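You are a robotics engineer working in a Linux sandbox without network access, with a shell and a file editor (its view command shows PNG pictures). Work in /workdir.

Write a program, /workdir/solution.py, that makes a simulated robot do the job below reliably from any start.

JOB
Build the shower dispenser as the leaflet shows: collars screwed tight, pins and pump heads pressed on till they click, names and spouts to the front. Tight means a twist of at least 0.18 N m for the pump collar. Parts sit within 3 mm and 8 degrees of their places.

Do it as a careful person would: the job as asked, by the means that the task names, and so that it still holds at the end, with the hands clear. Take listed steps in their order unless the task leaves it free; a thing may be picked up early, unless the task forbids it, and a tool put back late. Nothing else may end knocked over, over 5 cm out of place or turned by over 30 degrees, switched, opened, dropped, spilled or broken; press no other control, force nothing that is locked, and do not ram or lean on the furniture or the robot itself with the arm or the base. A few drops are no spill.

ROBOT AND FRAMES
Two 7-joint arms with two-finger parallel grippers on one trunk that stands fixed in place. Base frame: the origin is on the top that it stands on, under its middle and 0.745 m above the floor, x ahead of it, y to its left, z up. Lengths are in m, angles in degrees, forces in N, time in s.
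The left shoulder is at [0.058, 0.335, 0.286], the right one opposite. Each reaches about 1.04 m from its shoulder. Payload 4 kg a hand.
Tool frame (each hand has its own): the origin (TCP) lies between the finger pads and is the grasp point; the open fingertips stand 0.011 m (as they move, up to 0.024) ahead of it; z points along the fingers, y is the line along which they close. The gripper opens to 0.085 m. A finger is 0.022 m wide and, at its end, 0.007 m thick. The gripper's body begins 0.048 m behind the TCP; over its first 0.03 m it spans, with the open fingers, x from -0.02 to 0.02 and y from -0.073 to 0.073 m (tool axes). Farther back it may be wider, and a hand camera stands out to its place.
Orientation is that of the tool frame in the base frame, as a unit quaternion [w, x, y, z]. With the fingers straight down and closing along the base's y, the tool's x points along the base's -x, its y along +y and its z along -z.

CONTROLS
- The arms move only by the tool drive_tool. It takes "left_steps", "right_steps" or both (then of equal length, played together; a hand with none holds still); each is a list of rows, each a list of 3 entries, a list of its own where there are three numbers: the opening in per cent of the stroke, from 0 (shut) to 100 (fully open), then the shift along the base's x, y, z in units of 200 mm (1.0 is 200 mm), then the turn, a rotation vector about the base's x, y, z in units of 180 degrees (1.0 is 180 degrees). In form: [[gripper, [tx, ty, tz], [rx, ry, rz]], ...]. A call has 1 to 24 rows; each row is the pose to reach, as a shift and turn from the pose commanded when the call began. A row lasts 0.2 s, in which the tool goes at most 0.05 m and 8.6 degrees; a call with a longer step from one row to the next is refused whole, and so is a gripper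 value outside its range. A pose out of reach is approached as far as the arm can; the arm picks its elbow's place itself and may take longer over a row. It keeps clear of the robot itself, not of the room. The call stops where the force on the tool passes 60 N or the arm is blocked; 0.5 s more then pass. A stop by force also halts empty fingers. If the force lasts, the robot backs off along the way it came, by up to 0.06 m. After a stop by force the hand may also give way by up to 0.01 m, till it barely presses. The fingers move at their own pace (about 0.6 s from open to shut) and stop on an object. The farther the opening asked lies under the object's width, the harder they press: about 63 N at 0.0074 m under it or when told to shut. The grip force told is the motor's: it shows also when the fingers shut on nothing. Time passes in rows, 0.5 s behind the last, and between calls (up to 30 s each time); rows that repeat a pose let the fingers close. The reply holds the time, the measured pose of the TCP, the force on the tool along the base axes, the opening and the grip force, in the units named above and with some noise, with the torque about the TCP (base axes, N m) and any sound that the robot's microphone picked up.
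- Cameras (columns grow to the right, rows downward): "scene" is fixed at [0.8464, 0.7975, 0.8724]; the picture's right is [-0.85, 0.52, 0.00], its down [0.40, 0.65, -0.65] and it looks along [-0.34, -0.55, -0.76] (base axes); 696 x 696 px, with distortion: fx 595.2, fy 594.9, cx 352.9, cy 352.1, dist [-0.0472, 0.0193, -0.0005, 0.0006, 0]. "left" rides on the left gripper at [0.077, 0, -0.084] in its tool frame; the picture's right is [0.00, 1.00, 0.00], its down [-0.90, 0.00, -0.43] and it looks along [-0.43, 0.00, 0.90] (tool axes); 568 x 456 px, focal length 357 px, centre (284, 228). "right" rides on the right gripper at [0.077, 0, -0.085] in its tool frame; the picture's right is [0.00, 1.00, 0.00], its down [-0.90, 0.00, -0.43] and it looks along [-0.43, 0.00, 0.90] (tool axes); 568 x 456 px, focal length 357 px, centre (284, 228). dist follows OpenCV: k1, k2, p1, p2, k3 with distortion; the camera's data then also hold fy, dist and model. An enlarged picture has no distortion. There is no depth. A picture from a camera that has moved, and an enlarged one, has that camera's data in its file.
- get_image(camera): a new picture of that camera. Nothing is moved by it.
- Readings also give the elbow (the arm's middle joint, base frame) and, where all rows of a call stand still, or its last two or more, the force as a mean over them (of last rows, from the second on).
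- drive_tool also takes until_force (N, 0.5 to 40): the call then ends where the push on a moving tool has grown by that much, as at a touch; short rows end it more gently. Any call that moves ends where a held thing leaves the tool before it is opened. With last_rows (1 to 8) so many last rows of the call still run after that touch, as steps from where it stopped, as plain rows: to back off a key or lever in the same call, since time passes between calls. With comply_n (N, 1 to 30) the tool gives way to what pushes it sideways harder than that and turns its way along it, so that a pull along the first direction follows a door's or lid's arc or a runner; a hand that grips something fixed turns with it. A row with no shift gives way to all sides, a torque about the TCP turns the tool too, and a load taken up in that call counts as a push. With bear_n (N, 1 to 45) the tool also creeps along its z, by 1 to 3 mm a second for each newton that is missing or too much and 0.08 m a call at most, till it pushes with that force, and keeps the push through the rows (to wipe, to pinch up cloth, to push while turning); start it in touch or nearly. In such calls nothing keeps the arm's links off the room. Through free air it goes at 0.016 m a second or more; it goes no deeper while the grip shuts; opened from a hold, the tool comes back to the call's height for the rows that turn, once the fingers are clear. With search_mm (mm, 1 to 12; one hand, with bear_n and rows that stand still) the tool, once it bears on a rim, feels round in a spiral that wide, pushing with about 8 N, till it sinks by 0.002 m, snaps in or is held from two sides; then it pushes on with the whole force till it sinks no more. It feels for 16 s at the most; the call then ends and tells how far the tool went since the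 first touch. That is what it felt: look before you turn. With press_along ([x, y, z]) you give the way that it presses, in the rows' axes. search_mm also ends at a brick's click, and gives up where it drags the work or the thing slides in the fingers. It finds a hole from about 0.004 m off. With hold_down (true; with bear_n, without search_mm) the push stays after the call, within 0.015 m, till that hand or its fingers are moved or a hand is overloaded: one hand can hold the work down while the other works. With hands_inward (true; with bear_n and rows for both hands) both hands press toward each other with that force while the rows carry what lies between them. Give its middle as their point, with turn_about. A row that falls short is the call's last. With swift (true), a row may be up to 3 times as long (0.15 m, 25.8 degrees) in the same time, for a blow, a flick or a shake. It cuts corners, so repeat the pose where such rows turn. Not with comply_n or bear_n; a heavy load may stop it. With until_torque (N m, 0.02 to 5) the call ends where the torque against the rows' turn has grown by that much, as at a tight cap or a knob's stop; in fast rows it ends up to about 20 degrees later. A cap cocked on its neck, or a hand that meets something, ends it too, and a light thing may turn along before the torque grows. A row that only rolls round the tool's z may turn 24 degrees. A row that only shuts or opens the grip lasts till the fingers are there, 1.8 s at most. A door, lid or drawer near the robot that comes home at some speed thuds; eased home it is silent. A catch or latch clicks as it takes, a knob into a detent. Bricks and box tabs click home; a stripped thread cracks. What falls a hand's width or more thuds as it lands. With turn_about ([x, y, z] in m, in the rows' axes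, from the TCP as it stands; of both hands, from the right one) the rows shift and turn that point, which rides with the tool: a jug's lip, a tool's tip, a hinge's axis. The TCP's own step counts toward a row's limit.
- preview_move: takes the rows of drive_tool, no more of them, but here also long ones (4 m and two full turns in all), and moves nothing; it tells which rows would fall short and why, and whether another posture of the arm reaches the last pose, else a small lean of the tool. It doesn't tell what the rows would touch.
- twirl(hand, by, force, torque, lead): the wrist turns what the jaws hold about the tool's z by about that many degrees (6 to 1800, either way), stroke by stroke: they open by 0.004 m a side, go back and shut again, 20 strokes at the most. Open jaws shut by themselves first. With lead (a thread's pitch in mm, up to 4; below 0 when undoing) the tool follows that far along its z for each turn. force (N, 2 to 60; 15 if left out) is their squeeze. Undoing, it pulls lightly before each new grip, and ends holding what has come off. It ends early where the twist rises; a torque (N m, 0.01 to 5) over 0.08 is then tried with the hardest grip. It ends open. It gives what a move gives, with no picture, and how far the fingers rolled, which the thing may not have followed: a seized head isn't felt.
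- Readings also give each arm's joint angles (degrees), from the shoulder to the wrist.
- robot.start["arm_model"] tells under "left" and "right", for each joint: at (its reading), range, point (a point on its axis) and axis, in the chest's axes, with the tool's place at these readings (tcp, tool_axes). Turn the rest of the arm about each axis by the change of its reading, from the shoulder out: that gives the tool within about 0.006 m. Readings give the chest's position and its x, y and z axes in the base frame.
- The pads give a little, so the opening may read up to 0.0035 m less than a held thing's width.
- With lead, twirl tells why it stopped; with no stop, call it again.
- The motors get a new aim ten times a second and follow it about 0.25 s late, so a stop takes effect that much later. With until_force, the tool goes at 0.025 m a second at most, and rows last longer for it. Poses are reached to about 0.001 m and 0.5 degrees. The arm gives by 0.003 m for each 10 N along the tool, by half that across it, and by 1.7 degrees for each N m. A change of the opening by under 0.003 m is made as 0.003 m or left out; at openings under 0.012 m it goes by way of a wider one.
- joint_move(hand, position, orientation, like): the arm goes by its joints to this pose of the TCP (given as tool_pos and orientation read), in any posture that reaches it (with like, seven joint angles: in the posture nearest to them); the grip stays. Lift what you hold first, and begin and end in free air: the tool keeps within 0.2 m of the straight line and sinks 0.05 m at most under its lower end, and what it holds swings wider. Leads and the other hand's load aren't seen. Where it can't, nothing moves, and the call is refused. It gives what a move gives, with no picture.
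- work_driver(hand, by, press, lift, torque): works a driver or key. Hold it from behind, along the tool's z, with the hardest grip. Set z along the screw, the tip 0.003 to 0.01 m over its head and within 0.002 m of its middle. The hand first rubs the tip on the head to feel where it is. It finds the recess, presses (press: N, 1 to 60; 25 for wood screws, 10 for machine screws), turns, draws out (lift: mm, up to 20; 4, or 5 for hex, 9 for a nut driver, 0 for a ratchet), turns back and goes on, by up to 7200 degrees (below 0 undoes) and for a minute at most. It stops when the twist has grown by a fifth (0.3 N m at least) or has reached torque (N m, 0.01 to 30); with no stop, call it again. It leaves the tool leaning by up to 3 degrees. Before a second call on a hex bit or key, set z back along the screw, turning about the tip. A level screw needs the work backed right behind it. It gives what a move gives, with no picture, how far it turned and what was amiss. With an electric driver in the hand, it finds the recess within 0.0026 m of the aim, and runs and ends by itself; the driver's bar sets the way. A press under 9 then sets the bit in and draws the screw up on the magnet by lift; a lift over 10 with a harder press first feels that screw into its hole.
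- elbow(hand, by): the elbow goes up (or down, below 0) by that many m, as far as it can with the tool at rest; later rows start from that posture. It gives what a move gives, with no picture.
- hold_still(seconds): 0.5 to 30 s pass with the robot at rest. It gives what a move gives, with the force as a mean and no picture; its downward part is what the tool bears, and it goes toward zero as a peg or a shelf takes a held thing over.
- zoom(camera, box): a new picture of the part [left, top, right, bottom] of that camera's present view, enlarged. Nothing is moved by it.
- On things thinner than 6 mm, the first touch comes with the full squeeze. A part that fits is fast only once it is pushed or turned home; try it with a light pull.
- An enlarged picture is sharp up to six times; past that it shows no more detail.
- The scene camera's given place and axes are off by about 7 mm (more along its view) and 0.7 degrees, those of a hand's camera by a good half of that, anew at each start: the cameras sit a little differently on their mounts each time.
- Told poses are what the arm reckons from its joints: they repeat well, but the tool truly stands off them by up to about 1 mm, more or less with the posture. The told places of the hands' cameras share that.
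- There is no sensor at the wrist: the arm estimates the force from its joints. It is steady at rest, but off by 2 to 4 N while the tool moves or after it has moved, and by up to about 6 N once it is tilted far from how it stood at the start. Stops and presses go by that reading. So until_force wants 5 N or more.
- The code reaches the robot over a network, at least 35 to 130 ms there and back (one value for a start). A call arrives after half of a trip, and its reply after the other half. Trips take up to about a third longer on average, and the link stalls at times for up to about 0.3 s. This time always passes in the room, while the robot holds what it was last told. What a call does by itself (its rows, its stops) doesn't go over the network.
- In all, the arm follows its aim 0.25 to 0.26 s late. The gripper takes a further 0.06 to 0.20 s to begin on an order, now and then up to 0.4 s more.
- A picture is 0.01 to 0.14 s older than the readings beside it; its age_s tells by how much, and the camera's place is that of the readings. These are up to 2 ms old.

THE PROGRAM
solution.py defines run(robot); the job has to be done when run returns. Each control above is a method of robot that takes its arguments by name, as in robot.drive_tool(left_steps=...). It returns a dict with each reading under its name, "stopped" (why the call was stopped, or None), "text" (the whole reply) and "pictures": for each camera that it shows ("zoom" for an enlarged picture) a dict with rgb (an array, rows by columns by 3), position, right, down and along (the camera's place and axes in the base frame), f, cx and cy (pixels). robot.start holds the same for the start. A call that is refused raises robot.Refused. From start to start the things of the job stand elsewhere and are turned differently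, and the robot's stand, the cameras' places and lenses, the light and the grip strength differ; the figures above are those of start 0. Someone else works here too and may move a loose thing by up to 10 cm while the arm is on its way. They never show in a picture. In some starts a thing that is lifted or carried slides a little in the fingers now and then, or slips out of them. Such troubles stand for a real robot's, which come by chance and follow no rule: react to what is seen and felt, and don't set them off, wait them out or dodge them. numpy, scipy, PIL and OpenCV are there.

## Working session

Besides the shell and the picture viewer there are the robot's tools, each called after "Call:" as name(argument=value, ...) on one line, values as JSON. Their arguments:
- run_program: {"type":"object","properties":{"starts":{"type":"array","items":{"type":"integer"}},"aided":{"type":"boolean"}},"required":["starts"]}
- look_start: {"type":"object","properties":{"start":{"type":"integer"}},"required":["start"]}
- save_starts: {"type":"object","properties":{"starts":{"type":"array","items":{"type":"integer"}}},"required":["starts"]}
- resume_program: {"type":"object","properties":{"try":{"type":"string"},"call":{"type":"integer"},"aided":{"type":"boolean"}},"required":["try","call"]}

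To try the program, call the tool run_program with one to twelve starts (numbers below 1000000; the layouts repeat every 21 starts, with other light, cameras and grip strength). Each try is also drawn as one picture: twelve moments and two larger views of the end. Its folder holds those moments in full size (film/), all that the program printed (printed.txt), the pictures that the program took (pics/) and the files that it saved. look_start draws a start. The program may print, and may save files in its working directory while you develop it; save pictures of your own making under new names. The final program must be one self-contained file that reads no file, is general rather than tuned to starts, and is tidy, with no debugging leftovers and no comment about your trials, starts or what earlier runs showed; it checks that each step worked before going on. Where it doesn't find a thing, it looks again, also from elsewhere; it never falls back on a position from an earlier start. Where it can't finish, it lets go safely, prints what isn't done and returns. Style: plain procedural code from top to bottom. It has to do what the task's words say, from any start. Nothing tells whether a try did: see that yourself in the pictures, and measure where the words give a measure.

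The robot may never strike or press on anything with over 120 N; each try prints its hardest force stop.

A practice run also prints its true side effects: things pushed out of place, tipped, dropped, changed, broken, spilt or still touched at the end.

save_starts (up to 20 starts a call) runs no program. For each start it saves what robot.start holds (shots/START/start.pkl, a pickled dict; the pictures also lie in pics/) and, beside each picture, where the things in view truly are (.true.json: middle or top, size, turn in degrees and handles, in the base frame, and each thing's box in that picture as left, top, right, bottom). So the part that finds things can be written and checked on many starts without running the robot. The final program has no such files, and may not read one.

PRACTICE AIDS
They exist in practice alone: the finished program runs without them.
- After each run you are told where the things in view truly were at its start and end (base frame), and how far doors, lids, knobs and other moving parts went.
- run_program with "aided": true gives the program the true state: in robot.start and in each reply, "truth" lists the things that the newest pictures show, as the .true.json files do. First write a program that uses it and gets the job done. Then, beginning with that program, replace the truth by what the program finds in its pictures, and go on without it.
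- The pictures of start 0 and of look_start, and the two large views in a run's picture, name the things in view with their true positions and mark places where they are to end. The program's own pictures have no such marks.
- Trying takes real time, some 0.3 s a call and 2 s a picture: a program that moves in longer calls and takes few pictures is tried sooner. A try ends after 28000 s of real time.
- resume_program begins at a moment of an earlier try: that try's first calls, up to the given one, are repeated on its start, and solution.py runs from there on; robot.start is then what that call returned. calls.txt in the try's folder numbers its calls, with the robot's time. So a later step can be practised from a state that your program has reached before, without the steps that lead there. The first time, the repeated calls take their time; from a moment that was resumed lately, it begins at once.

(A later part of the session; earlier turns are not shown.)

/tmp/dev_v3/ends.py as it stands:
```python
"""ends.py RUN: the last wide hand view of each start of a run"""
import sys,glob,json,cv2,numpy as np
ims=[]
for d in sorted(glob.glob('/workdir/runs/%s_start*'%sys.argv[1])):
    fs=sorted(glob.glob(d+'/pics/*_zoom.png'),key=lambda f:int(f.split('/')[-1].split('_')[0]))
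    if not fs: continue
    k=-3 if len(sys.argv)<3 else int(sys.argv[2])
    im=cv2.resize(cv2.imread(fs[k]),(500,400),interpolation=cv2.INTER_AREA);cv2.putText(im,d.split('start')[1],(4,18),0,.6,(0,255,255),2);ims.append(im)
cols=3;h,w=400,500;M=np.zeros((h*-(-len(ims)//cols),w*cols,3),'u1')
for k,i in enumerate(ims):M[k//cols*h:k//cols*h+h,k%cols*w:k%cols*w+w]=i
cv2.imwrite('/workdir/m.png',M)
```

View /workdir/runs/036_start208/film.png

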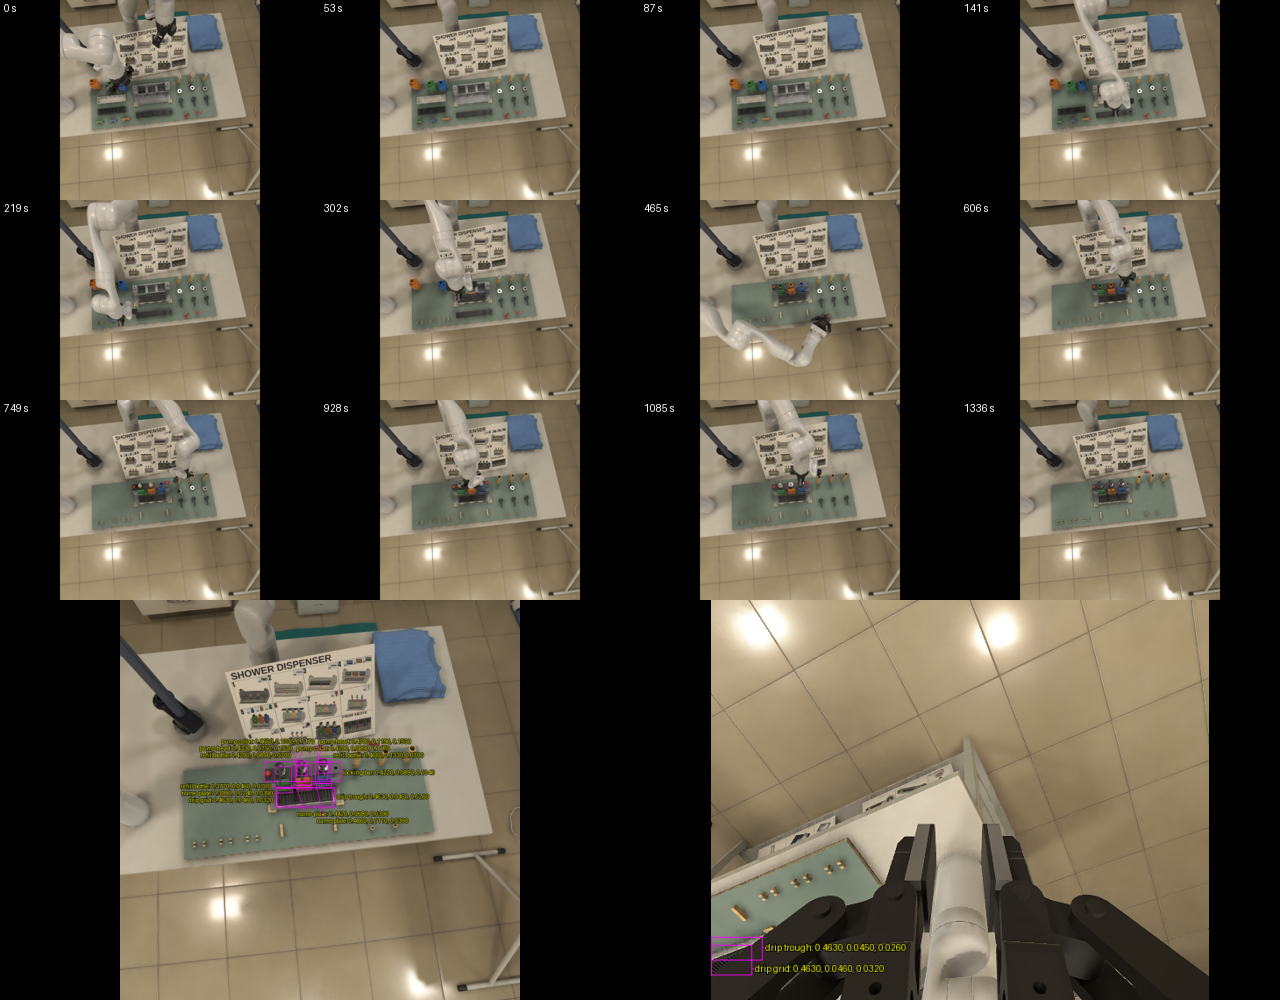

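```bash
cd /workdir
cat dev/pm.py; awk '$2>440 && $2<640' runs/036_start208/calls.txt | cut -c1-60 | paste - - - - | column -t | head -60; cat dev/p2_parts.py
```

```text
"""pm.py RUN first last [cols scale]: montage of the program's own pictures (by order in pics/, negative from the end)"""
import sys,glob,re,cv2,numpy as np
fs=sorted(glob.glob('/workdir/runs/%s/pics/*_zoom.png'%sys.argv[1]),key=lambda f:int(f.split('/')[-1].split('_')[0]))
zs=[l.split()[0] for l in open('/workdir/runs/%s/calls.txt'%sys.argv[1]) if l.strip().endswith('zoom')]
a,b=int(sys.argv[2]),int(sys.argv[3]);cols=int(sys.argv[4]) if len(sys.argv)>4 else 4;sc=float(sys.argv[5]) if len(sys.argv)>5 else .6
ims=[]
for f,z in zip(fs[::-1],zs[::-1]):
    if a<=int(z)<=b:
        im=cv2.resize(cv2.imread(f),(int(568*sc),int(456*sc)),interpolation=cv2.INTER_AREA);cv2.putText(im,z,(4,16),0,.55,(0,255,255),2);ims.insert(0,im)
h,w=ims[0].shape[:2];M=np.zeros((h*-(-len(ims)//cols),w*cols,3),'u1')
for k,i in enumerate(ims):M[k//cols*h:k//cols*h+h,k%cols*w:k%cols*w+w]=i
cv2.imwrite('/workdir/m.png',M);print(len(fs),len(zs),len(ims))
# ---------------------------------------------------------------- the kit
# The work frame lies on the mat under the middle pocket: x points to the dispenser's front, y along its bar.

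MAT_TOP = 12.0
POCKETS = {'green': -62.0, 'orange': 0.0, 'blue': 62.0}
SIDES = (-1, 1)
DOWN = turn('y', 180)

MAT = shape([box(-80, 210, -391, 391, -MAT_TOP, 0)], 12)
MAT_RIM = shape(MAT['solids'], 3)
TABLE_FRONT = 255.0
BASE = shape(
    [box(-28.8, 85.7, -111.8, 111.8, 0, 5.6), box(34.9, 86, -95, 95, 5.6, 11), box(37.6, 83.5, -91.2, 91.2, 5.6, 11, cut=True),
     box(23, 27, -111.8, 111.8, 5.6, 33.8), box(-28.8, -23, -111.8, 111.8, 5.6, 51.7)]
    + [s for k in SIDES for s in (box(-23, 23, k * 85, k * 111.8, 5.6, 69.5), rod(9.8, 69.5, 88.8, 0, k * 100), box(-23, 23, k * 23, k * 39, 5.6, 33.6),
                                  rod(4.4, 87.6, 88.8, 0, k * 100, cut=True), rod(3.4, 86, 87.6, 0, k * 100, cut=True))]
    + [s for k in SIDES for y in POCKETS.values() for s in (box(27, 35.8, y + k * 22.8, y + k * 25.9, 5.6, 25.8),
                                                            box(33.2, 35.8, y + k * 19.8, y + k * 22.8, 5.6, 25.8))])
STOPS = [box(x, x + 26, k * 96, k * 121, 0, 8) for x in (-38, 69) for k in SIDES] + [box(-28.8, 85.7, -111.8, 111.8, -12, 5.6)]
LEAFLET = shape([box(-5, 0, -210, 210, 0, 297)]
                + [box(-1, 0, y + 1, y + 100, z + 1, z + 86, cut=True) for y in (-202, -101, 0, 101) for z in (8, 95, 182)], 8)
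LEANING = turn('y', -30)
TRUNK = [rod(55, 0, 100), box(-130, 45, -35, 35, 50, 105), rod(28, 100, 1200, -20)]


def rest(pose, holder=(), by_holder=False):
    """A way for a part to lie: its pose over the surface, the wooden holder under it in the part's frame, and whether that is the plainer to see."""
    return dict(pose=pose, holder=list(holder), by_holder=by_holder)


def kind(solids, core, turns, rests, grips, step, keep=None, **facts):
    """core is a point in the part's bulk; turns tells how many turns about z leave it the same, 0 for a round part.

    A grip is a point between the pads, a turn that takes y to the closing line, the width, and how far the fingertips reach past the point.
    Among the facts: entry is how far over its place the part begins to be guided, drop how far over it it may be let go, play how far
    over it it may seem when it sits there, and lean how far the tool may lean as it puts the part in. aim_back is how far past its place
    the hand's camera would lead it. A part that clicks or is screwed stops at rests_at till then; one that clicks may be on a rim till it
    is lower than caught. A part that covers hides the one that it goes onto, tilts are the slants at which it can hang by one end,
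    and detail is its shape with edges that are too many or too alike to fit it by.
    """
    body = dict(shape(solids, step, keep), core=np.array(core, float))
    for way in rests:
        way['body'] = both = shape(solids + [s for s in way['holder'] if s['edges']], step, keep)
        depth = np.max([depth_in(s, both['P'] + both['radius'][:, None] * both['n1']) for s in solids], 0)
        both.update(dict(own=depth < -3) if way['by_holder'] else dict(own=depth > -0.05, core=body['core']))
    usual = dict(squeeze=8, play=2.7, aim_back=0.4, rests_at=0, clicks=False, covers=False, tilts=(), detail=body)
    return dict({**usual, **facts}, body=body, core=body['core'], size=float(np.linalg.norm(body['hi'] - body['lo'])),
                turns=turns, rests=rests, anyhow=dict(rest(None), body=body), grips=grips)


def lying(height, tilt=90, axis='y'):
    return rest(shift(0, 0, height) @ turn(axis, tilt))


UPRIGHT = np.eye(4)
ALONG_X, ALONG_Y, ALONG_Z = turn('z', 90), np.eye(4), turn('x', 90)
ALL_ROUND = [turn('z', yaw) for yaw in range(0, 180, 30)]
LABEL_ROWS = [19, 21, 23]
PIN_TUBE = [rod(6.5, -23, 0)]
GRID = [box(-18, 18, -86, 86, 15, 21)] + [box(k * 15, k * 18, -86, 86, 0, 15) for k in SIDES]
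SLOTS = [box(-15, 15, y - 2.8, y + 2.8, 15, 21, cut=True) for y in np.linspace(-79.3, 79.3, 18)]
KINDS = dict(
    trough=kind([box(-22, 22, -90, 90, 0, 3)]
                + [s for k in SIDES for s in (box(k * 19, k * 22, -90, 90, 3, 16), box(-19, 19, k * 87, k * 90, 3, 16))],
                (0, 0, 8), 2, [rest(UPRIGHT), lying(16, 180), lying(22), lying(90, 90, 'x')],
                [((k * 20.5, y, 12), ALONG_X, 3, 4) for y in (12, -12, 35, -35, 60, -60) for k in SIDES]
                + [((x, y, 8), line, across, 4) for x, line, across in ((0, ALONG_X, 44), (14, ALONG_Z, 16), (-14, ALONG_Z, 16)) for y in (0, 72, -72)],
                3, entry=6, drop=3, play=1.9, lean=16),
    grid=kind(GRID + [SLOTS[k] for k in (0, 1, 6, 11, 16, 17)], (0, 0, 15), 2, [rest(UPRIGHT), lying(21, 180), lying(18), lying(86, 90, 'x')],
              [((0, y, 16), ALONG_X, 36, 4) for y in (0, 20, -20, 42, -42, 62, -62)]
              + [((0, y, 8), ALONG_X, 36, 4) for y in (0, 70, -70)]
              + [((k * 11, y, 10.5), ALONG_Z, 21, 4) for k in SIDES for y in (0, 70, -70)],
              3, entry=13, drop=9, lean=16, covers=True, tilts=(-4.3, 4.3), detail=shape(GRID + SLOTS, 3)),
    plate=kind([box(-2.5, 2.5, -22, 22, 0, 30, 0.8)], (0, 0, 18), 1,
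               [rest(UPRIGHT, [box(i * 2.9, i * 8, k * 11, k * 19, 0, 9, edges=False) for i in SIDES for k in SIDES]), lying(2.5), lying(22, 90, 'x')],
               [((0, y, z), ALONG_X, 5, 4) for y, z in ((0, 25), (0, 5), (17, 15), (-17, 15))] + [((0, 0, z), ALONG_Y, 44, 4) for z in (24, 15, 6)]
               + [((0, y, 15), ALONG_Z, 30, 4) for y in (0, 14, -14)], 1.2, entry=22, drop=8, lean=76, tilts=(-24, -12, 12, 24)),
    bottle=kind([box(-22, 22, -22, 22, 0, 82, 2.5), rod(11, 82, 103.2), rod(7.5, 102, 103.2, cut=True)], (0, 0, 45), 4, [rest(UPRIGHT), lying(22)],
                [((0, 0, z), line, 44, 12) for z in (68, 52, 16) for line in (ALONG_X, ALONG_Y)],
                2, lambda P: (np.hypot(P[:, 0], P[:, 1]) > 14) | (P[:, 2] > 88), entry=64, drop=3, lean=46, squeeze=5),
    bar=kind([box(-17.9, 17.9, -111.9, 111.9, 0, 5.9)] + [rod(13.4, 4.9, 5.9, 0, y, cut=True) for y in POCKETS.values()]
             + [rod(4.5, 4.9, 5.9, 0, k * 100, cut=True) for k in SIDES], (0, 0, 3), 2,
             [rest(shift(0, 0, 10), [box(-20, 20, k * 79, k * 87, -10, 0, edges=False) for k in SIDES]), rest(UPRIGHT)],
             [((0, y, 3), ALONG_X, 36, 3.5) for y in (0, 31, -31, 85, -85)] + [((k * 12, 0, 3), ALONG_Z, 6, 4) for k in SIDES], 2.5, entry=22, drop=4, lean=16),
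    pin=kind([rod(7.5, 0, 11), rod(6, 11, 12.5), rod(3, -20, 0, fillet=1)], (0, 0, 6), 0,
             [rest(shift(0, 0, 23), PIN_TUBE), lying(7.5), lying(12.5, 180)],
             [((0, 0, z), line, across, 4.5) for z, across in ((6, 15), (8, 15), (-12, 6)) for line in ALL_ROUND] + [((0, 0, -3.7), ALONG_Z, 32.5, 4.5)],
             1, entry=21, drop=10, play=4.2, lean=61, rests_at=7, clicks=True, caught=18),
    pump=kind([rod(10.5, 0, 1.3), rod(6, 1.3, 20, fillet=0.8), rod(3.5, 20, 31, fillet=1), rod(7, -29, 0), rod(5, -35, -29, edges=False), rod(2.5, -96, -29)],
              (0, 0, 10), 0, [rest(shift(0, 0, 98), [rod(11.1, -98, 0)], True), lying(10.5, 85.2)],
              [((0, 0, z), line, across, 8) for z, across in ((12, 12), (-15, 14)) for line in ALL_ROUND] + [((0, 0, z), ALONG_Y, 5, 4) for z in (-52, -82)],
              1.5, lambda P: np.abs(P[:, 2] + 33.5) > 5, entry=96, drop=12, play=3.5, lean=61),
    collar=kind([rod(14.5, 0, 19), rod(13.3, 19, 20), rod(6.4, 17, 20, cut=True), rod(11.8, 0, 17, cut=True)], (0, 0, 12), 0,
                [rest(UPRIGHT), lying(20, 180), lying(14.5)], [((0, 0, 11), line, 29, 7) for line in ALL_ROUND] + [((0, 0, 10), ALONG_Z, 20, 7)],
                1.2, entry=46, drop=10, play=4.2, lean=61, rests_at=7),
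    head=kind([rod(12, 0, 10), rod(13, 10, 18.3, fillet=2.5), box(0, 50, -3.4, 3.4, 12.3, 16.8, 1), rod(2.2, 8.3, 12.3, 46.5, edges=False), rod(5, 0, 1.3, cut=True)],
              (0, 0, 11), 1, [rest(UPRIGHT), lying(18.3, 180), lying(13, 90, 'x'), lying(13, -90, 'x')],
              [((0, 0, 11), turn('z', yaw), 26, 7) for yaw in (0, 30, -30)]
              + [((0, 0, 9.2), ALONG_Z, 18.3, 7), ((18.5, 0, 14.5), ALONG_X, 63, 5), ((31, 0, 14.5), ALONG_Y, 6.8, 4), ((31, 0, 14.5), ALONG_Z, 4.5, 4)],
              1.2, entry=11, drop=7.4, play=4.2, lean=61, rests_at=7, clicks=True, caught=8.4, aim_back=1.0),
    tube=kind([rod(6.5, 0, 23), rod(3.6, 21, 23, cut=True)], (0, 0, 12), 0, [rest(UPRIGHT)], [], 1))


def new_part(name, kind_name, colour, place=None, onto=None):
    return dict(KINDS[kind_name], name=name, kind=kind_name, colour=colour, place=place, onto=onto,
                pose=None, rest=None, holder=None, grip=None, lost_near=None, fast=False, done=False, failed=[], mistaken=[])


def kit():
    """The parts in the leaflet's order, each with its place in the work frame and the part that it goes onto."""
    trough = new_part('drip trough', 'trough', 'white', shift(60.4, 0, 6))
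    parts = [trough, new_part('drip grid', 'grid', 'black', shift(60.4, 0, 9), trough)]
    parts += [new_part(c + ' name plate', 'plate', c, shift(30.05, y, 12)) for c, y in POCKETS.items()]
    row = [new_part(c + ' bottle', 'bottle', c, shift(0, y, 6)) for c, y in POCKETS.items()]
    parts += row + [new_part('locking bar', 'bar', 'black', shift(0, 0, 89))]
    parts += [new_part(name + ' pin', 'pin', 'red', shift(0, y, 95)) for name, y in (('first', -100), ('second', 100))]
    for name, colour, z in (('pump', 'white', 111.3), ('collar', 'chrome', 95), ('head', 'black', 132)):
        layer = [new_part('%s of the %s bottle' % (name, c), name, colour, shift(0, POCKETS[c], z), onto) for c, onto in zip(POCKETS, row)]
        parts, row = parts + layer, layer if name == 'pump' else row
    return parts


# ---------------------------------------------------------------- the gripper

MOUNT = frame((76.75, 0, -85), Rotation.from_euler('zyx', [90, -25.5, 0], degrees=True).as_matrix())
STROKE = 85.0


def fingertip(opening):
    """How far the fingertips stand ahead of the tool point."""
    return float(np.sqrt(57.15 ** 2 - (opening / 2 - 6) ** 2) - 33.1)


def fingers(opening):
    g, tip = opening / 2, fingertip(opening)
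    return [s for k in SIDES for s in (
        box(-11, 11, k * g, k * (g + 6.7), tip - 37.5, tip), box(-7.5, 7.5, k * (g + 6.7), k * (g + 12.7), tip - 38, tip - 7),
        box(-19.5, 19.5, k * g, k * (g + 14), tip - 58, tip - 38), box(-14, 14, k * (g + 14), k * (g + 31), tip - 60, tip - 40),
        box(-19.5, 19.5, 0, k * max(g + 31, 62), -100, max(tip - 58, -48)))]


HAND = [rod(39, -170, -98), box(-55, -30, -14, 14, -122, -83), box(35, 99, -14, 14, -122, -83), box(35, 79, -47, 47, -168, -139)]


def pads(opening):
    """The finger pads without their rounded corners and their hidden backs."""
    g, tip = opening / 2 + 0.05, fingertip(opening)
    return shape([box(-11, 11, k * g, k * (g + 6.6), tip - 37.5, tip) for k in SIDES], 1.0,
                 lambda P: ~((P[:, 2] > tip - 4) & (np.abs(P[:, 0]) > 7)) & ~((np.abs(P[:, 1]) > g + 2) & (P[:, 0] < 10) & (P[:, 2] < tip - 1)))bash: column: command not found
```

```bash
cd /workdir; awk '$2>440 && $2<700 {printf "%s %s %s | ", $1,$2,substr($4,1,5); if(++n%8==0) print ""}' runs/036_start208/calls.txt; a=$(awk '$2>470{print $1;exit}' runs/036_start208/calls.txt); b=$(awk '$2>690{print $1;exit}' runs/036_start208/calls.txt); echo; echo $a $b; python dev/pm.py 036_start208 $a $b 7 0.45
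```

```text
366 440.5 drive | 367 441.5 hold_ | 368 441.6 zoom | 369 444.4 drive | 370 447.0 joint | 371 449.7 joint | 372 453.1 joint | 373 456.8 joint | 
374 457.9 drive | 375 458.9 hold_ | 376 459.0 zoom | 377 459.2 zoom | 378 462.3 drive | 379 463.4 hold_ | 380 463.4 zoom | 381 465.4 drive | 
382 467.1 drive | 383 468.2 drive | 384 469.1 drive | 385 470.4 drive | 386 473.4 joint | 387 476.8 joint | 388 478.6 joint | 389 480.3 joint | 
390 482.0 joint | 391 483.8 joint | 392 484.8 hold_ | 393 484.8 zoom | 394 484.9 zoom | 395 487.1 drive | 396 488.9 drive | 397 489.7 drive | 
398 490.4 drive | 399 491.1 drive | 400 491.9 drive | 401 492.6 drive | 402 493.4 drive | 403 494.1 drive | 404 494.8 drive | 405 495.6 drive | 
406 496.3 drive | 407 497.4 drive | 408 498.4 drive | 409 499.3 drive | 410 500.4 hold_ | 411 500.4 zoom | 412 500.5 zoom | 413 501.5 drive | 
414 502.5 hold_ | 415 502.6 zoom | 416 506.5 drive | 417 509.5 joint | 418 512.3 joint | 419 517.2 joint | 420 519.7 joint | 421 522.3 joint | 
422 523.4 hold_ | 423 523.4 zoom | 424 523.5 zoom | 425 524.5 drive | 426 525.5 hold_ | 427 525.6 zoom | 428 527.9 drive | 429 528.9 hold_ | 
430 528.9 zoom | 431 531.3 drive | 432 532.3 hold_ | 433 532.4 zoom | 434 535.1 drive | 435 536.2 drive | 436 537.8 drive | 437 539.4 drive | 
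438 543.0 joint | 439 544.1 hold_ | 440 544.1 zoom | 441 544.2 zoom | 442 545.2 drive | 443 546.2 hold_ | 444 546.3 zoom | 445 548.3 drive | 
446 549.3 hold_ | 447 549.4 zoom | 448 551.9 drive | 449 552.9 hold_ | 450 553.0 zoom | 451 555.0 drive | 452 556.1 drive | 453 557.5 drive | 
454 559.0 drive | 455 563.1 joint | 456 564.2 hold_ | 457 564.2 zoom | 458 564.3 zoom | 459 565.3 drive | 460 566.3 hold_ | 461 566.4 zoom | 
462 568.5 drive | 463 569.5 hold_ | 464 569.6 zoom | 465 572.7 drive | 466 573.7 hold_ | 467 573.8 zoom | 468 574.9 drive | 469 579.2 joint | 
470 580.2 hold_ | 471 580.3 zoom | 472 580.3 zoom | 473 581.7 drive | 474 582.7 hold_ | 475 582.8 zoom | 476 584.8 drive | 477 585.8 hold_ | 
478 585.9 zoom | 479 589.0 drive | 480 590.0 hold_ | 481 590.0 zoom | 482 592.1 drive | 483 593.2 drive | 484 594.4 drive | 485 595.1 drive | 
486 596.0 drive | 487 597.1 hold_ | 488 597.1 zoom | 489 597.2 zoom | 490 599.5 drive | 491 601.4 drive | 492 602.1 drive | 493 602.9 drive | 
494 603.6 drive | 495 604.3 drive | 496 605.1 drive | 497 605.8 drive | 498 606.6 drive | 499 607.3 drive | 500 608.0 drive | 501 608.8 drive | 
502 609.5 drive | 503 610.5 drive | 504 611.8 drive | 505 612.9 drive | 506 613.9 hold_ | 507 613.9 zoom | 508 614.0 zoom | 509 615.0 drive | 
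510 616.0 hold_ | 511 616.1 zoom | 512 618.6 drive | 513 619.6 drive | 514 620.6 hold_ | 515 620.7 zoom | 516 620.7 zoom | 517 621.7 drive | 
518 622.8 hold_ | 519 622.8 zoom | 520 624.9 drive | 521 626.2 drive | 522 627.6 drive | 523 628.4 drive | 524 629.1 drive | 525 629.9 drive | 
526 630.6 drive | 527 631.3 drive | 528 632.1 drive | 529 632.8 drive | 530 633.5 drive | 531 634.3 drive | 532 635.0 drive | 533 636.2 drive | 
534 637.1 drive | 535 638.1 hold_ | 536 638.2 zoom | 537 638.2 zoom | 538 639.2 drive | 539 640.3 hold_ | 540 640.3 zoom | 541 642.5 drive | 
542 643.5 hold_ | 543 643.6 zoom | 544 643.6 zoom | 545 644.6 drive | 546 645.7 hold_ | 547 645.7 zoom | 548 648.0 drive | 549 649.3 drive | 
550 650.8 drive | 551 651.5 drive | 552 652.2 drive | 553 653.0 drive | 554 653.7 drive | 555 654.5 drive | 556 655.2 drive | 557 655.9 drive | 
558 656.7 drive | 559 657.4 drive | 560 658.2 drive | 561 659.3 drive | 562 660.2 drive | 563 661.3 hold_ | 564 661.3 zoom | 565 661.4 zoom | 
566 662.4 drive | 567 663.4 hold_ | 568 663.5 zoom | 569 666.3 drive | 570 668.0 joint | 571 669.1 hold_ | 572 669.1 zoom | 573 669.2 zoom | 
574 672.0 drive | 575 673.1 hold_ | 576 673.1 zoom | 577 675.1 drive | 578 676.2 drive | 579 677.4 drive | 580 679.5 drive | 581 680.4 drive | 
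582 682.9 joint | 583 683.9 hold_ | 584 684.0 zoom | 585 684.0 zoom | 586 685.9 drive | 587 692.0 drive | 588 693.0 drive | 589 694.1 drive | 
590 695.3 drive | 591 697.0 drive | 592 698.0 hold_ | 593 698.0 zoom | 594 698.1 zoom | 595 699.9 drive | 
385 587
257 257 47
```

View /workdir/m.png

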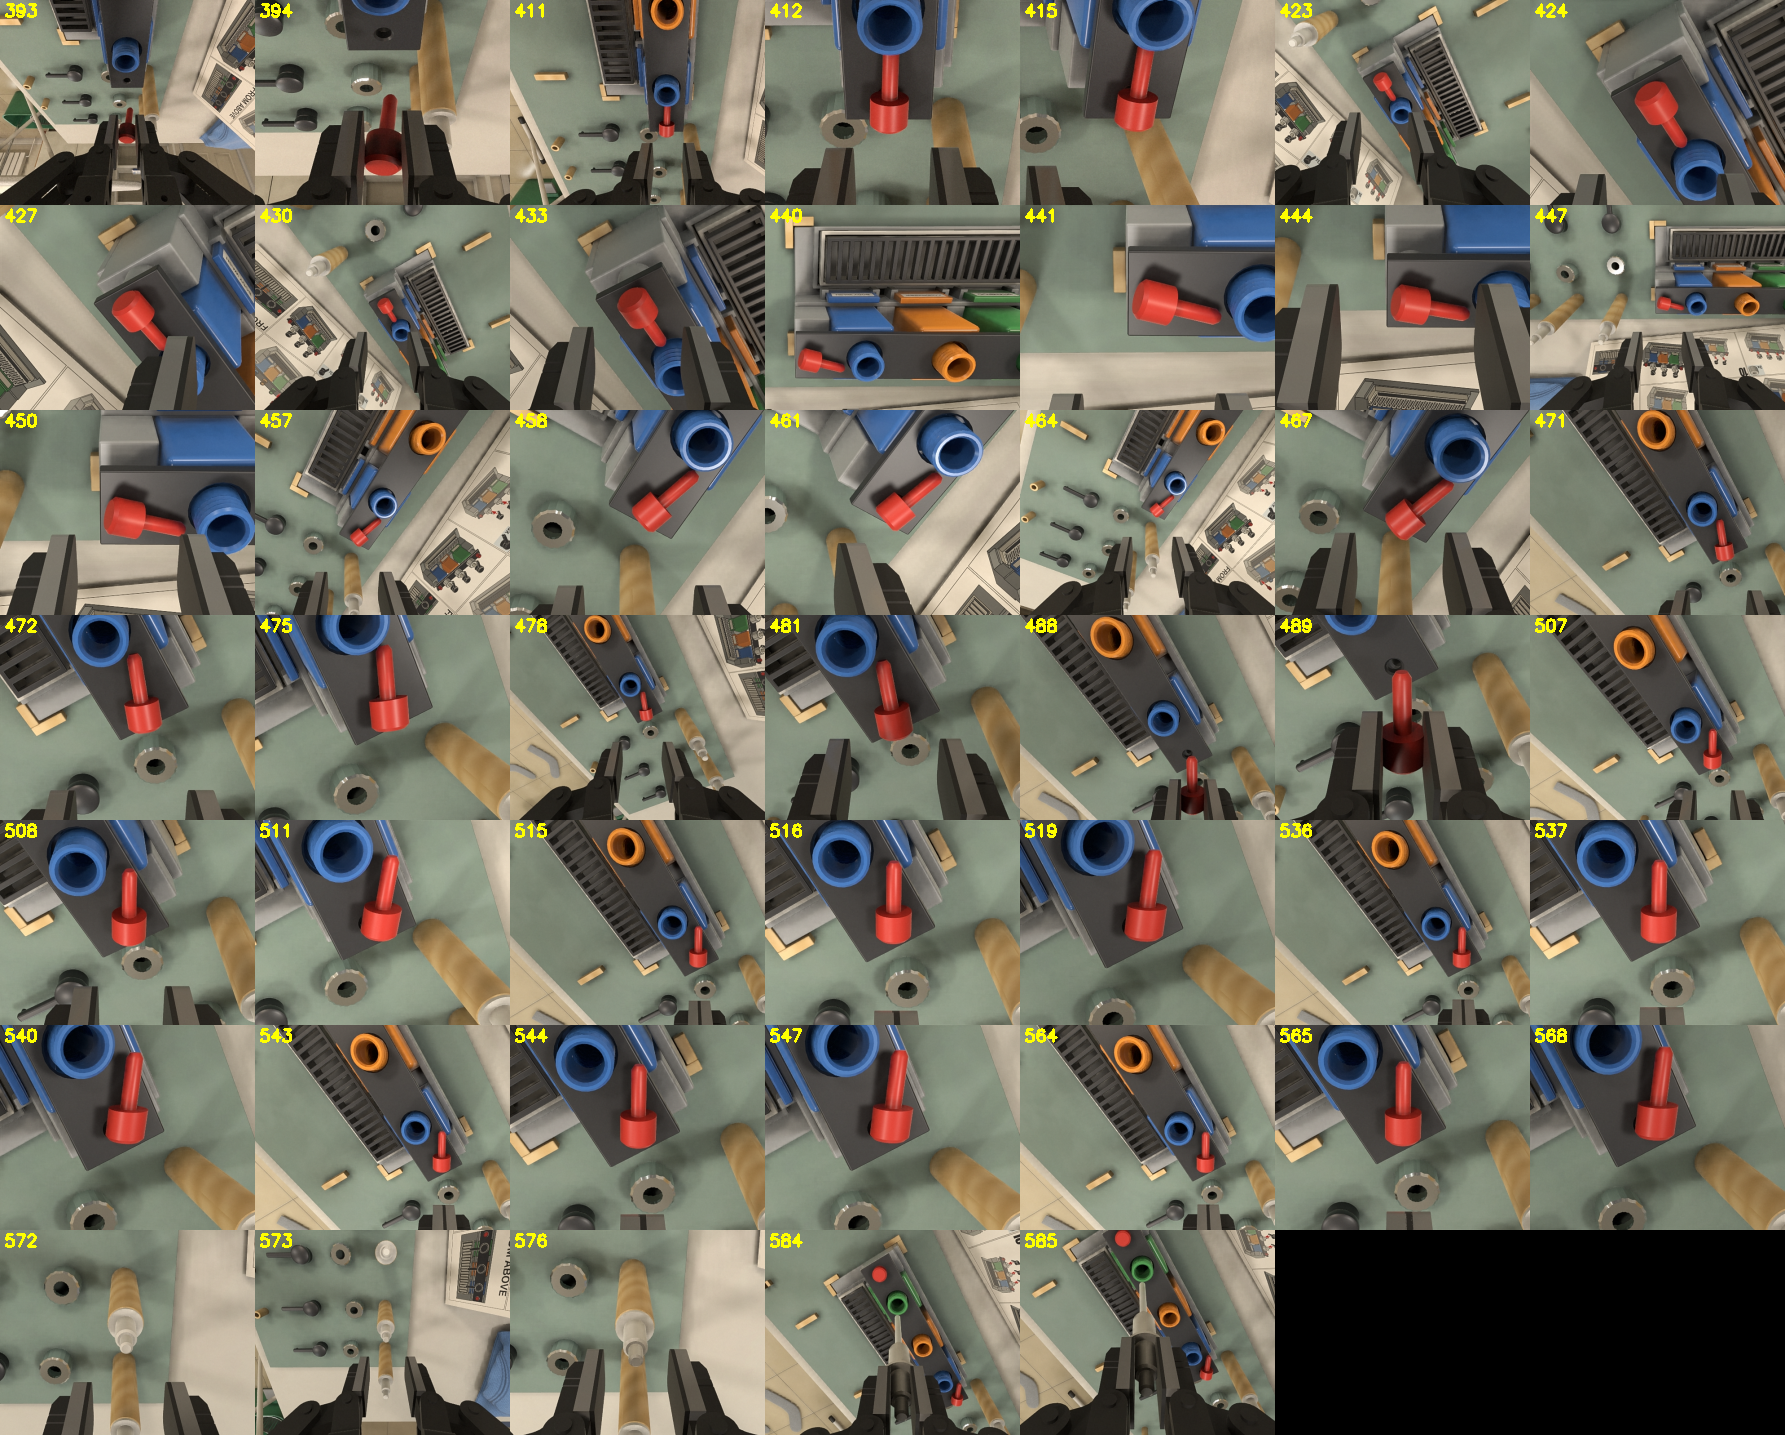

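```bash
cd /workdir; cat dev/p3_fit.py dev/p3b_search.py; cat dev/cv.py /tmp/c1.py
```

```text
# ---------------------------------------------------------------- fitting shapes to pictures

EYES = {}


def as_view(picture, name):
    u, _, vt = np.linalg.svd(np.column_stack([picture['right'], picture['down'], picture['along']]))
    rgb = np.asarray(picture['rgb'])
    return dict(name=name, told=frame(np.array(picture['position']) * 1000, u @ vt), f=picture['f'],
                centre=np.array([picture['cx'], picture['cy']]) - 0.5, rgb=rgb,
                soft=cv2.GaussianBlur(np.sqrt(rgb.astype(np.float32) + 12) * 20, (0, 0), 0.8), blockers=[], like={}, mat=np.zeros((0, 2)), cast=0)


def camera(view):
    return view['told'] @ EYES.get(view['name'], np.eye(4))


def project(view, points):
    c = apply(inverse(camera(view)), points)
    return c[..., :2] / np.maximum(c[..., 2:], 1e-3) * view['f'] + view['centre']


def on_level(view, pixels, z):
    """Where the rays through these pixels meet the level z."""
    C = camera(view)
    flat = (np.asarray(pixels, float) - view['centre']) / view['f']
    rays = np.concatenate([flat, np.ones_like(flat[..., :1])], -1) @ C[:3, :3].T
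    return C[:3, 3] + rays * (z - C[2, 3]) / np.minimum(rays[..., 2:], -1e-3)


def in_picture(view, pixels, border=2):
    h, w = view['rgb'].shape[:2]
    return (pixels[..., 0] > border) & (pixels[..., 0] < w - 1 - border) & (pixels[..., 1] > border) & (pixels[..., 1] < h - 1 - border)


def sample(image, pixels):
    flat = pixels.reshape(-1, 2).astype(np.float32)
    flat = np.vstack([flat, np.zeros((-len(flat) % 1000, 2), np.float32)]).reshape(-1, 1000, 2)
    values = cv2.remap(image, flat, None, cv2.INTER_LINEAR, borderMode=cv2.BORDER_REPLICATE)
    return values.reshape((-1,) + image.shape[2:])[:pixels[..., 0].size].reshape(pixels.shape[:-1] + image.shape[2:])


def covered(view, points, others=(), margin=0.25):
    """Which points the fingers or the other shapes hide in this view."""
    eye, out = camera(view)[:3, 3], np.zeros(len(points), bool)
    for solids, T in list(view['blockers']) + list(others):
        back = inverse(T)
        origin, local = apply(back, eye), apply(back, points)
        near = hidden([bounds(solids)], origin, local, min(margin, 0))
        if near.any():
            out[near] |= hidden(solids, origin, local[near], margin)
    return out


def seen_edges(body, eye, every=1):
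    """The edge samples that a shape turns to the eye: points, tangents, outward ways and outline flags, in its own frame."""
    P, tangent, n1, n2, radius, side = (body[k][::every] for k in ('P', 'T', 'n1', 'n2', 'radius', 'side'))
    toward = unit(eye - P)
    across = unit(np.cross(tangent, toward))
    face1, face2 = (n1 * toward).sum(1) > 0, (n2 * toward).sum(1) > 0
    outline = (face1 != face2) | (side != 0)
    across *= np.where(side != 0, side, np.sign((across * (n1 + n2)).sum(1)) + 0.0)[:, None]
    ok = (outline | (face1 & face2 & (radius < 0.9))) & (np.abs((tangent * toward).sum(1)) < 0.97)
    points = P + radius[:, None] * np.where(outline[:, None], across, unit(n1 + n2))
    ok[ok] = ~hidden(body['solids'], eye, points[ok])
    return points[ok], tangent[ok], across[ok], (outline & body['own'][::every])[ok], np.flatnonzero(ok)


def edge_points(view, body, T, others=()):
    """The visible edge samples of a shape at pose T: points, pixels, outward picture normals and outline flags."""
    local, tangent, across, outline, index = seen_edges(body, apply(inverse(T), camera(view)[:3, 3]))
    X = apply(T, local)
    pixels = project(view, X)
    ok = in_picture(view, pixels, 3)
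    ok[ok] = ~covered(view, X[ok], others)
    X, pixels = X[ok], pixels[ok]
    along = project(view, X + 0.1 * tangent[ok] @ T[:3, :3].T) - pixels
    normal = unit(np.column_stack([-along[:, 1], along[:, 0]]))
    outward = ((project(view, X + 0.1 * across[ok] @ T[:3, :3].T) - pixels) * normal).sum(1)
    return X, pixels, normal * np.where(outward < 0, -1, 1)[:, None], outline[ok], index[ok]


def find_edges(view, pixels, normal, reach):
    """Offset along each normal of the likeliest edge within reach pixels, and its strength."""
    steps = np.arange(-int(reach) - 3, int(reach) + 4)
    along = np.column_stack([-normal[:, 1], normal[:, 0]])
    line = pixels[:, None] + steps[:, None] * normal[:, None]
    profile = sum(sample(view['soft'], line + k * along[:, None]) for k in (-1.5, 0, 1.5)) / 3
    slope = np.linalg.norm(profile[:, 2:] - profile[:, :-2], axis=2) / 2
    left, middle, right = slope[:, :-2], slope[:, 1:-1], slope[:, 2:]
    offset = steps[2:-2] + 0.5 * (left - right) / np.minimum(left - 2 * middle + right, -1e-6)
    worth = np.where((middle > left) & (middle >= right), middle ** 0.7 * np.exp(-np.minimum((offset / reach) ** 2, 20)), 0)
    best, rows = worth.argmax(1), np.arange(len(pixels))
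    found = worth[rows, best] > 0
    return np.where(found, offset[rows, best], 0), np.where(found, middle[rows, best], 0)


def edge_rows(view, body, T, reach, others=()):
    """For each visible edge sample: its point, the way that it would move, how far (mm), and a weight."""
    X, pixels, normal, _, index = edge_points(view, body, T, others)
    if len(X) == 0:
        return X, X, np.zeros(0), np.zeros(0), index
    C = camera(view)
    local = apply(inverse(C), X)
    scale = view['f'] / local[:, 2]
    reach = max(reach * np.median(scale), 1.2)
    offset, strength = find_edges(view, pixels, normal, reach)
    way = np.column_stack([normal, -(normal * local[:, :2]).sum(1) / local[:, 2]]) @ C[:3, :3].T
    weight = np.clip((strength - 1.5) / 6, 0, 1) / (1 + (offset / (0.4 * reach)) ** 2) ** 2
    return X, way, offset / scale, weight, index


def fit(pairs, T, spread=(5, 5, 5, 5, 5, 5), reaches=(3, 2, 1.2, 0.7, 0.4, 0.3), others=(), axes=None, prior=None):
    """Move shapes together till their edges lie on the edges in the views that they are paired with.

    spread tells how far it may be from prior along and about the given axes (mm, degrees).
    Gives the pose, the share of its visible edges that were found, and their number.
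    """
    prior = T if prior is None else prior
    basis = np.kron(np.eye(2), np.eye(3) if axes is None else axes[:3, :3])
    sigma = np.maximum(np.r_[spread[:3], np.radians(spread[3:])], 1e-6)
    share, count = 0.0, 0
    for reach in reaches:
        X, way, error, weight, _ = (np.concatenate(c) for c in zip(*[edge_rows(v, body, T, reach, others) for v, body in pairs]))
        count = len(X)
        if count < 8:
            return T, 0.0, count
        J = np.column_stack([way, np.cross(X - T[:3, 3], way)]) @ basis
        off = np.r_[T[:3, 3] - prior[:3, 3], rotvec(T[:3, :3] @ prior[:3, :3].T)] @ basis
        w = weight / (0.35 + 0.5 * reach) ** 2
        step = np.linalg.solve(J.T @ (J * w[:, None]) + np.diag(sigma ** -2), J.T @ (w * error) - off / sigma ** 2)
        T = nudge(T, basis @ step)
        share = float(np.mean(np.minimum(weight * 2.5, 1)))
    return T, share, count


def fair_shares(normal):
    """Weights under which the few edge samples that run one way count nearly as much as the many that run another."""
    return 1 / (((normal @ normal.T) ** 8).sum(1) + 0.1 * len(normal))


def scan(view, body, T, shifts, slack, others=()):
    """How well a shape's edges lie within slack mm of the view's edges, for each of many shifts from T."""
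    X, _, normal, _, _ = edge_points(view, body, T, others)
    if len(X) < 10:
        return np.zeros(len(shifts))
    X, normal = X[::len(X) // 200 + 1], normal[::len(X) // 200 + 1]
    reach = round(max(slack * view['f'] / np.median(np.linalg.norm(X - camera(view)[:3, 3], axis=1)), 1))
    if reach not in view['like']:
        view['like'][reach] = cv2.GaussianBlur(view['soft'], (0, 0), reach / 2)
    image, at = view['like'][reach], project(view, X + shifts[:, None])
    across, along = (np.linalg.norm(sample(image, at + reach * way) - sample(image, at - reach * way), axis=2)
                     for way in (normal, normal[:, ::-1] * [-1, 1]))
    lift = np.maximum(across - along - 2, 0)
    return np.average(lift / (lift + 12), 1, fair_shares(normal))


def align(view, body, T, step, yaws=(0,), others=()):
    """The best of the poses that lie up to six steps aside from T and are turned by one of yaws."""
    core, shifts = apply(T, body['core']), step * lattice(range(-6, 7), range(-6, 7), [0])
    turned = [shift(*core) @ turn('z', yaw) @ shift(*-core) @ T for yaw in yaws]
    scores = np.array([scan(view, body, U, shifts, step, others) for U in turned])
    row, column = np.unravel_index(scores.argmax(), scores.shape)
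    return shift(*shifts[column]) @ turned[row]
# ---------------------------------------------------------------- searching pictures

def ramp(value, low, high):
    return np.clip((value - low) / (high - low), 0, 1)


def likeness(view, colour):
    """For each pixel, how much it looks like the colour, from 0 to 1."""
    if colour not in view['like']:
        R, G, B = (np.log(cv2.GaussianBlur(view['rgb'].astype(np.float32), (0, 0), 0.7) + 6) - np.float32(view['cast'])).transpose(2, 0, 1)
        light, tint = (R + G + B) / 3, cv2.GaussianBlur(G - (R + B) / 2, (0, 0), 1)
        plain = 1 - ramp(np.maximum(np.abs(R - B - 0.1), 2 * np.abs(tint)), 0.35, 0.55)
        mat_light, mat_tint = np.median(light), 0.09
        if len(view['mat']) > 60:
            lights, tints = sample(light, view['mat']), sample(tint, view['mat'])
            mat_tint = np.clip(np.percentile(tints, 60), 0.03, 0.15)
            mat_light = np.percentile(lights[np.argsort(np.abs(tints - mat_tint))[:len(tints) // 3]], 65)
        grey = plain * ramp(mat_tint - tint, 0.03, 0.065)
        view['like'][colour] = dict(
            green=lambda: ramp(np.minimum(G - R, G - B), 0.14, 0.32),
            blue=lambda: ramp(np.minimum(B - R - 0.1, B - G + 0.05), 0.1, 0.3),
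            orange=lambda: ramp(np.minimum(R - G, G - B), 0.18, 0.3),
            wood=lambda: ramp(np.minimum(R - G, (G - B) / 2), 0.08, 0.15),
            red=lambda: ramp(np.minimum(R + B - 2 * G, R - G - 0.1), 0.15, 0.4),
            black=lambda: np.maximum(plain * ramp(mat_light - light, 0.35, 0.7), grey * ramp(mat_light - light, -0.25, -0.05)),
            white=lambda: np.maximum(ramp(mat_tint - tint, 0.03, 0.065) * ramp(light - mat_light, -0.2, 0.05), ramp(light - mat_light, 0.25, 0.45)),
            mat=lambda: plain * ramp(cv2.GaussianBlur(tint, (0, 0), 2) - np.median(tint), 0.02, 0.05),
            chrome=lambda: np.maximum(ramp(mat_tint - tint, 0.03, 0.065), ramp(light - mat_light, 0.25, 0.45)), paper=lambda: plain)[colour]().astype(np.float32)
    return view['like'][colour]


OUTLINED = ('green', 'blue', 'orange', 'wood', 'red', 'black', 'mat')


def silhouette(view, colour):
    """A view in which the outlines of things of the colour stand out over all other edges."""
    if colour in OUTLINED and 'outlined ' + colour not in view['like']:
        view['like']['outlined ' + colour] = np.dstack([0.15 * view['soft'], 80 * likeness(view, colour)])
    return dict(view, soft=view['like'].get('outlined ' + colour, view['soft']))


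def evidence(view, colour, pixels):
    """Maps over a grid of pixels: for 16 outward ways of an outline, then for 8 ways of an inner edge."""
    spacing = np.linalg.norm(np.diff(pixels[len(pixels) // 2], axis=0), axis=1)[len(pixels) // 2]
    h, w = view['rgb'].shape[:2]
    lo = np.clip(pixels.reshape(-1, 2).min(0).astype(int) - 8, 0, [w - 2, h - 2])
    hi = np.clip(pixels.reshape(-1, 2).max(0).astype(int) + 8, lo + 2, [w, h])
    crop = np.dstack([view['soft'][lo[1]:hi[1], lo[0]:hi[0]], likeness(view, colour)[lo[1]:hi[1], lo[0]:hi[0]]])
    flat = sample(cv2.GaussianBlur(crop, (0, 0), float(np.clip(0.4 * spacing, 0.1, 8))), pixels - lo)
    gx, gy = (cv2.Sobel(flat, cv2.CV_32F, 1 - k, k, scale=1 / 8) for k in (0, 1))
    xx, xy, yy = ((a[..., :3] * b[..., :3]).sum(2) for a, b in ((gx, gx), (gx, gy), (gy, gy)))
    maps = np.zeros((24,) + xx.shape, np.float32)
    for k in range(8):
        c, s = float(np.cos(k * np.pi / 8)), float(np.sin(k * np.pi / 8))
        power = np.maximum(c * c * xx + 2 * c * s * xy + s * s * yy, 0)
        edge = ramp(np.sqrt(power) - 1.3 * np.sqrt(np.maximum(xx + yy - power, 0)), 1, 9)
        maps[16 + k] = maps[k] = maps[8 + k] = edge
        if colour in OUTLINED:
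            fall = -3.5 * (c * gx[..., 3] + s * gy[..., 3])
            maps[k], maps[8 + k] = (0.5 * edge + 0.5 * np.clip(sign * fall, 0, 1) for sign in (1, -1))
    maps = np.array([0.6 * cv2.blur(cv2.dilate(m, np.ones((3, 3))), (3, 3)) + 0.4 * m for m in maps])
    maps[:, ~in_picture(view, pixels)] = 0.15
    return maps


def about_z(yaws):
    return [turn('z', yaw) for yaw in yaws]


def search(view, body, colour, pose, turns, centre, radius, others=(), fineness=55):
    """The best place within radius of centre for a shape that lies as in pose and takes one of the turns about its core: (score, pose)."""
    eye, middle = camera(view)[:3, 3], apply(pose, body['core'])
    size = float(np.linalg.norm(body['hi'] - body['lo']))
    step = max(size / fineness, 1.0, radius / 40)
    n = int((radius * 1.2 + 1.3 * np.linalg.norm(body['P'] - body['core'], axis=1).max()) / step) + 3
    x, y = np.meshgrid(centre[0] + step * np.arange(-n, n + 1), centre[1] + step * np.arange(-n, n + 1))
    places = np.stack([x, y, np.full(x.shape, middle[2])], -1)
    pixels = project(view, places)
    aside, spread = np.maximum(np.abs(x - centre[0]), np.abs(y - centre[1])), max(int(0.08 * size / step), 4)
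    like = (sample(likeness(view, colour), pixels) > 0.6) & in_picture(view, pixels) & (aside <= radius + spread * step)
    if like.any():
        like[like] = ~covered(view, places[like] + [0, 0, 3], others, -2)
    free = (cv2.dilate(like.astype(np.uint8), np.ones((2 * spread + 1,) * 2)) > 0) & (aside <= radius)
    for solids, T in others if free.any() else ():
        local = apply(inverse(T), places[free])
        if depth_in(bounds(solids), local).max(initial=0) > 0:
            free[free] = ~filled(solids, local)
    if not free.any():
        return 0.0, None
    maps = evidence(view, colour, pixels)
    offsets = ((places[free, :2] - centre[:2]) / step).astype(np.float32)
    best = 0.0, None
    for turned in turns:
        T = shift(centre[0], centre[1], middle[2]) @ turned @ shift(*-middle) @ pose
        local, tangent, across, outline, _ = seen_edges(body, apply(inverse(T), eye), len(body['P']) // 260 + 1)
        X = apply(T, np.stack([local, local + 0.1 * tangent, local + 0.1 * across]))
        stretch = (eye[2] - middle[2]) / np.maximum(eye[2] - X[..., 2:], 1)
        at, ahead, beside = eye[:2] + stretch * (X[..., :2] - eye[:2])
        normal = (ahead - at)[:, ::-1] * [-1, 1]
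        normal *= np.sign(((beside - at) * normal).sum(1))[:, None]
        way = np.round(np.arctan2(normal[:, 1], normal[:, 0]) * 8 / np.pi).astype(np.int32) % 16
        cells = ((at - centre[:2]) / step + n + 0.5).astype(np.float32)[:, :, None] + stretch[0].astype(np.float32)[:, :, None] * offsets.T
        cells = np.clip(cells, 0, 2 * n).astype(np.int32)
        index = (np.where(outline, way, 16 + way % 8)[:, None] * (2 * n + 1) + cells[:, 1]) * (2 * n + 1) + cells[:, 0]
        weight = np.where(outline, 1.0, 0.6).astype(np.float32)
        score = weight @ maps.take(index) / max(weight.sum(), 1)
        if score.max() > best[0]:
            best = float(score.max()), shift(*offsets[score.argmax()] * step, 0) @ T
    return best


def share_shown(view, body, T, others):
    """What share of the edges that a shape turns to a camera is in its picture and not hidden."""
    return len(edge_points(view, body, T, others)[0]) / max(len(seen_edges(body, apply(inverse(T), camera(view)[:3, 3]))[0]), 1)


def agreement(view, body, colour, T, others=()):
    """How well a shape at T agrees with a view, from 0 to 1."""
    X, pixels, normal, outline, _ = edge_points(view, body, T, others)
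    if len(X) < 10:
        return 0.0
    scale = view['f'] / np.median(np.linalg.norm(X - camera(view)[:3, 3], axis=1))
    along = normal[:, ::-1] * [-1, 1]

    def slope(at, way):
        return np.linalg.norm(sum(sample(view['soft'], at + way + k * along) - sample(view['soft'], at - way + k * along) for k in (-1, 1)), axis=1) / 4

    slack = max(0.4 * scale, 0.7)
    spots = [pixels + k * slack * normal for k in (-1, -0.5, 0, 0.5, 1)]
    edge = ramp(np.max([slope(at, normal) - 1.3 * slope(at, along) for at in spots], 0), 1, 5)
    score = np.average(edge, weights=np.where(outline, 1, 0.5) * fair_shares(normal))
    if colour in OUTLINED and outline.mean() > 0.2:
        inside, outside = (sample(likeness(view, colour), pixels[outline] + k * max(1.2 * scale, 1.8) * normal[outline]).mean() for k in SIDES)
        score *= ramp(inside, 0.05, 0.45) * (1 - 0.4 * ramp(outside - inside, -0.2, 0))
    return float(score)
"""offline state for a clean run: clean(run), cview(call, hand, width), set_done(upto)"""
exec(open('/workdir/dev/dv.py').read())
import json
ZS={}
def clean(r):
    fs=sorted(glob.glob('/workdir/runs/%s/pics/*_zoom.png'%r),key=lambda f:int(f.split('/')[-1].split('_')[0]))
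    zs=[int(l.split()[0]) for l in open('/workdir/runs/%s/calls.txt'%r) if l.strip().endswith('zoom')]
    ZS.clear();ZS.update(zip(zs[::-1],fs[::-1]))
def cview(call,name,w=42):
    p=json.load(open(ZS[call][:-3]+'json'));p['rgb']=np.array(Image.open(ZS[call]))[...,:3]
    v=as_view(p,name)
    if name!='scene':
        v['tool']=v['told']@inverse(MOUNT);v['blockers']=[(fingers(w),v['tool'])]
    if 'mat' in FIXED:
        h,w_=v['rgb'].shape[:2];pixels=lattice(range(6,w_,12),range(6,h,12));ground=on_level(v,pixels,MAT_TOP+1)
        bare=depth_in(MAT['solids'][0],apply(inverse(FIXED['mat'][1]),ground)-[0,0,3])>0
        v['mat']=pixels[bare&~covered(v,ground,standing())];white_balance(v)
    return v
def ccal(hand):
    ks=sorted(ZS)[:3] if hand=='left' else sorted(ZS)[3:6]
    pairs=[(dict(cview(k,hand),blockers=[]),pads(w)) for k,w in zip(ks,(30,58,85))];view=pairs[-1][0];T=view['tool']
    shifts=lattice(np.arange(-12,13),np.arange(-12,13),np.arange(-12,13,2))@camera(view)[:3,:3].T
    scores=sum(scan(shot,shown,T,shifts,0.8) for shot,shown in pairs[1:])
    trials=[fit(pairs,shift(*shifts[k])@T,(8,8,8,0.5,0.5,0.5),(1.5,1.2,1,0.6,0.4),prior=T) for k in np.argsort(-scores)[:8]]
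    seen,share,_=fit(pairs,max(trials,key=lambda t:t[1])[0],(8,8,8,1,1,1),(1,0.7,0.5,0.4,0.3,0.3,0.3),prior=T);correct_eye(view,seen,T);return share
def set_done(x,y,yaw,upto):
    set_base(shift(x,y,12)@turn('z',yaw));FIXED['mat']=MAT['solids'],WORK.copy();PARTS[:]=kit()
    for p in PARTS:
        if p['name'].startswith(upto): break
        p.update(pose=WORK@p['place'],done=True)
exec(open('/workdir/dev/cv.py').read())
clean('036_start200');print(ccal('left'),six(EYES['left']))
set_done(420.5,88.5,-45,'collar');p=P('collar')
ims=[]
for ks in ((781,782,785),(788,789,792),(795,796,799),(800,801,804),(808,809,812)):
    it=iter(ks);snap=lambda *a:cview(next(it),'left');step_aside=lambda *a:True
    p['pose']=WORK@p['place'];t=time.time();print(measure(p,'left'),time.time()-t)
    v=cview(ks[1],'left');ims.append(draw(v,[(p['body'],p['pose'])],standing(p)))
    t=time.time();s,w,T=recognise_anyhow(p,v,apply(WORK,[0,-62,130]));print('anyhow',s,W(T),angle(T[:3,2],[0,0,1]),agreement(v,p['body'],'chrome',T,standing(p)),unsteady(p,T,standing(p)),doubt(v,p,T),time.time()-t)
    ims.append(draw(v,[(p['body'],T)],standing(p)))
mont(ims,4,scale=.8)
```

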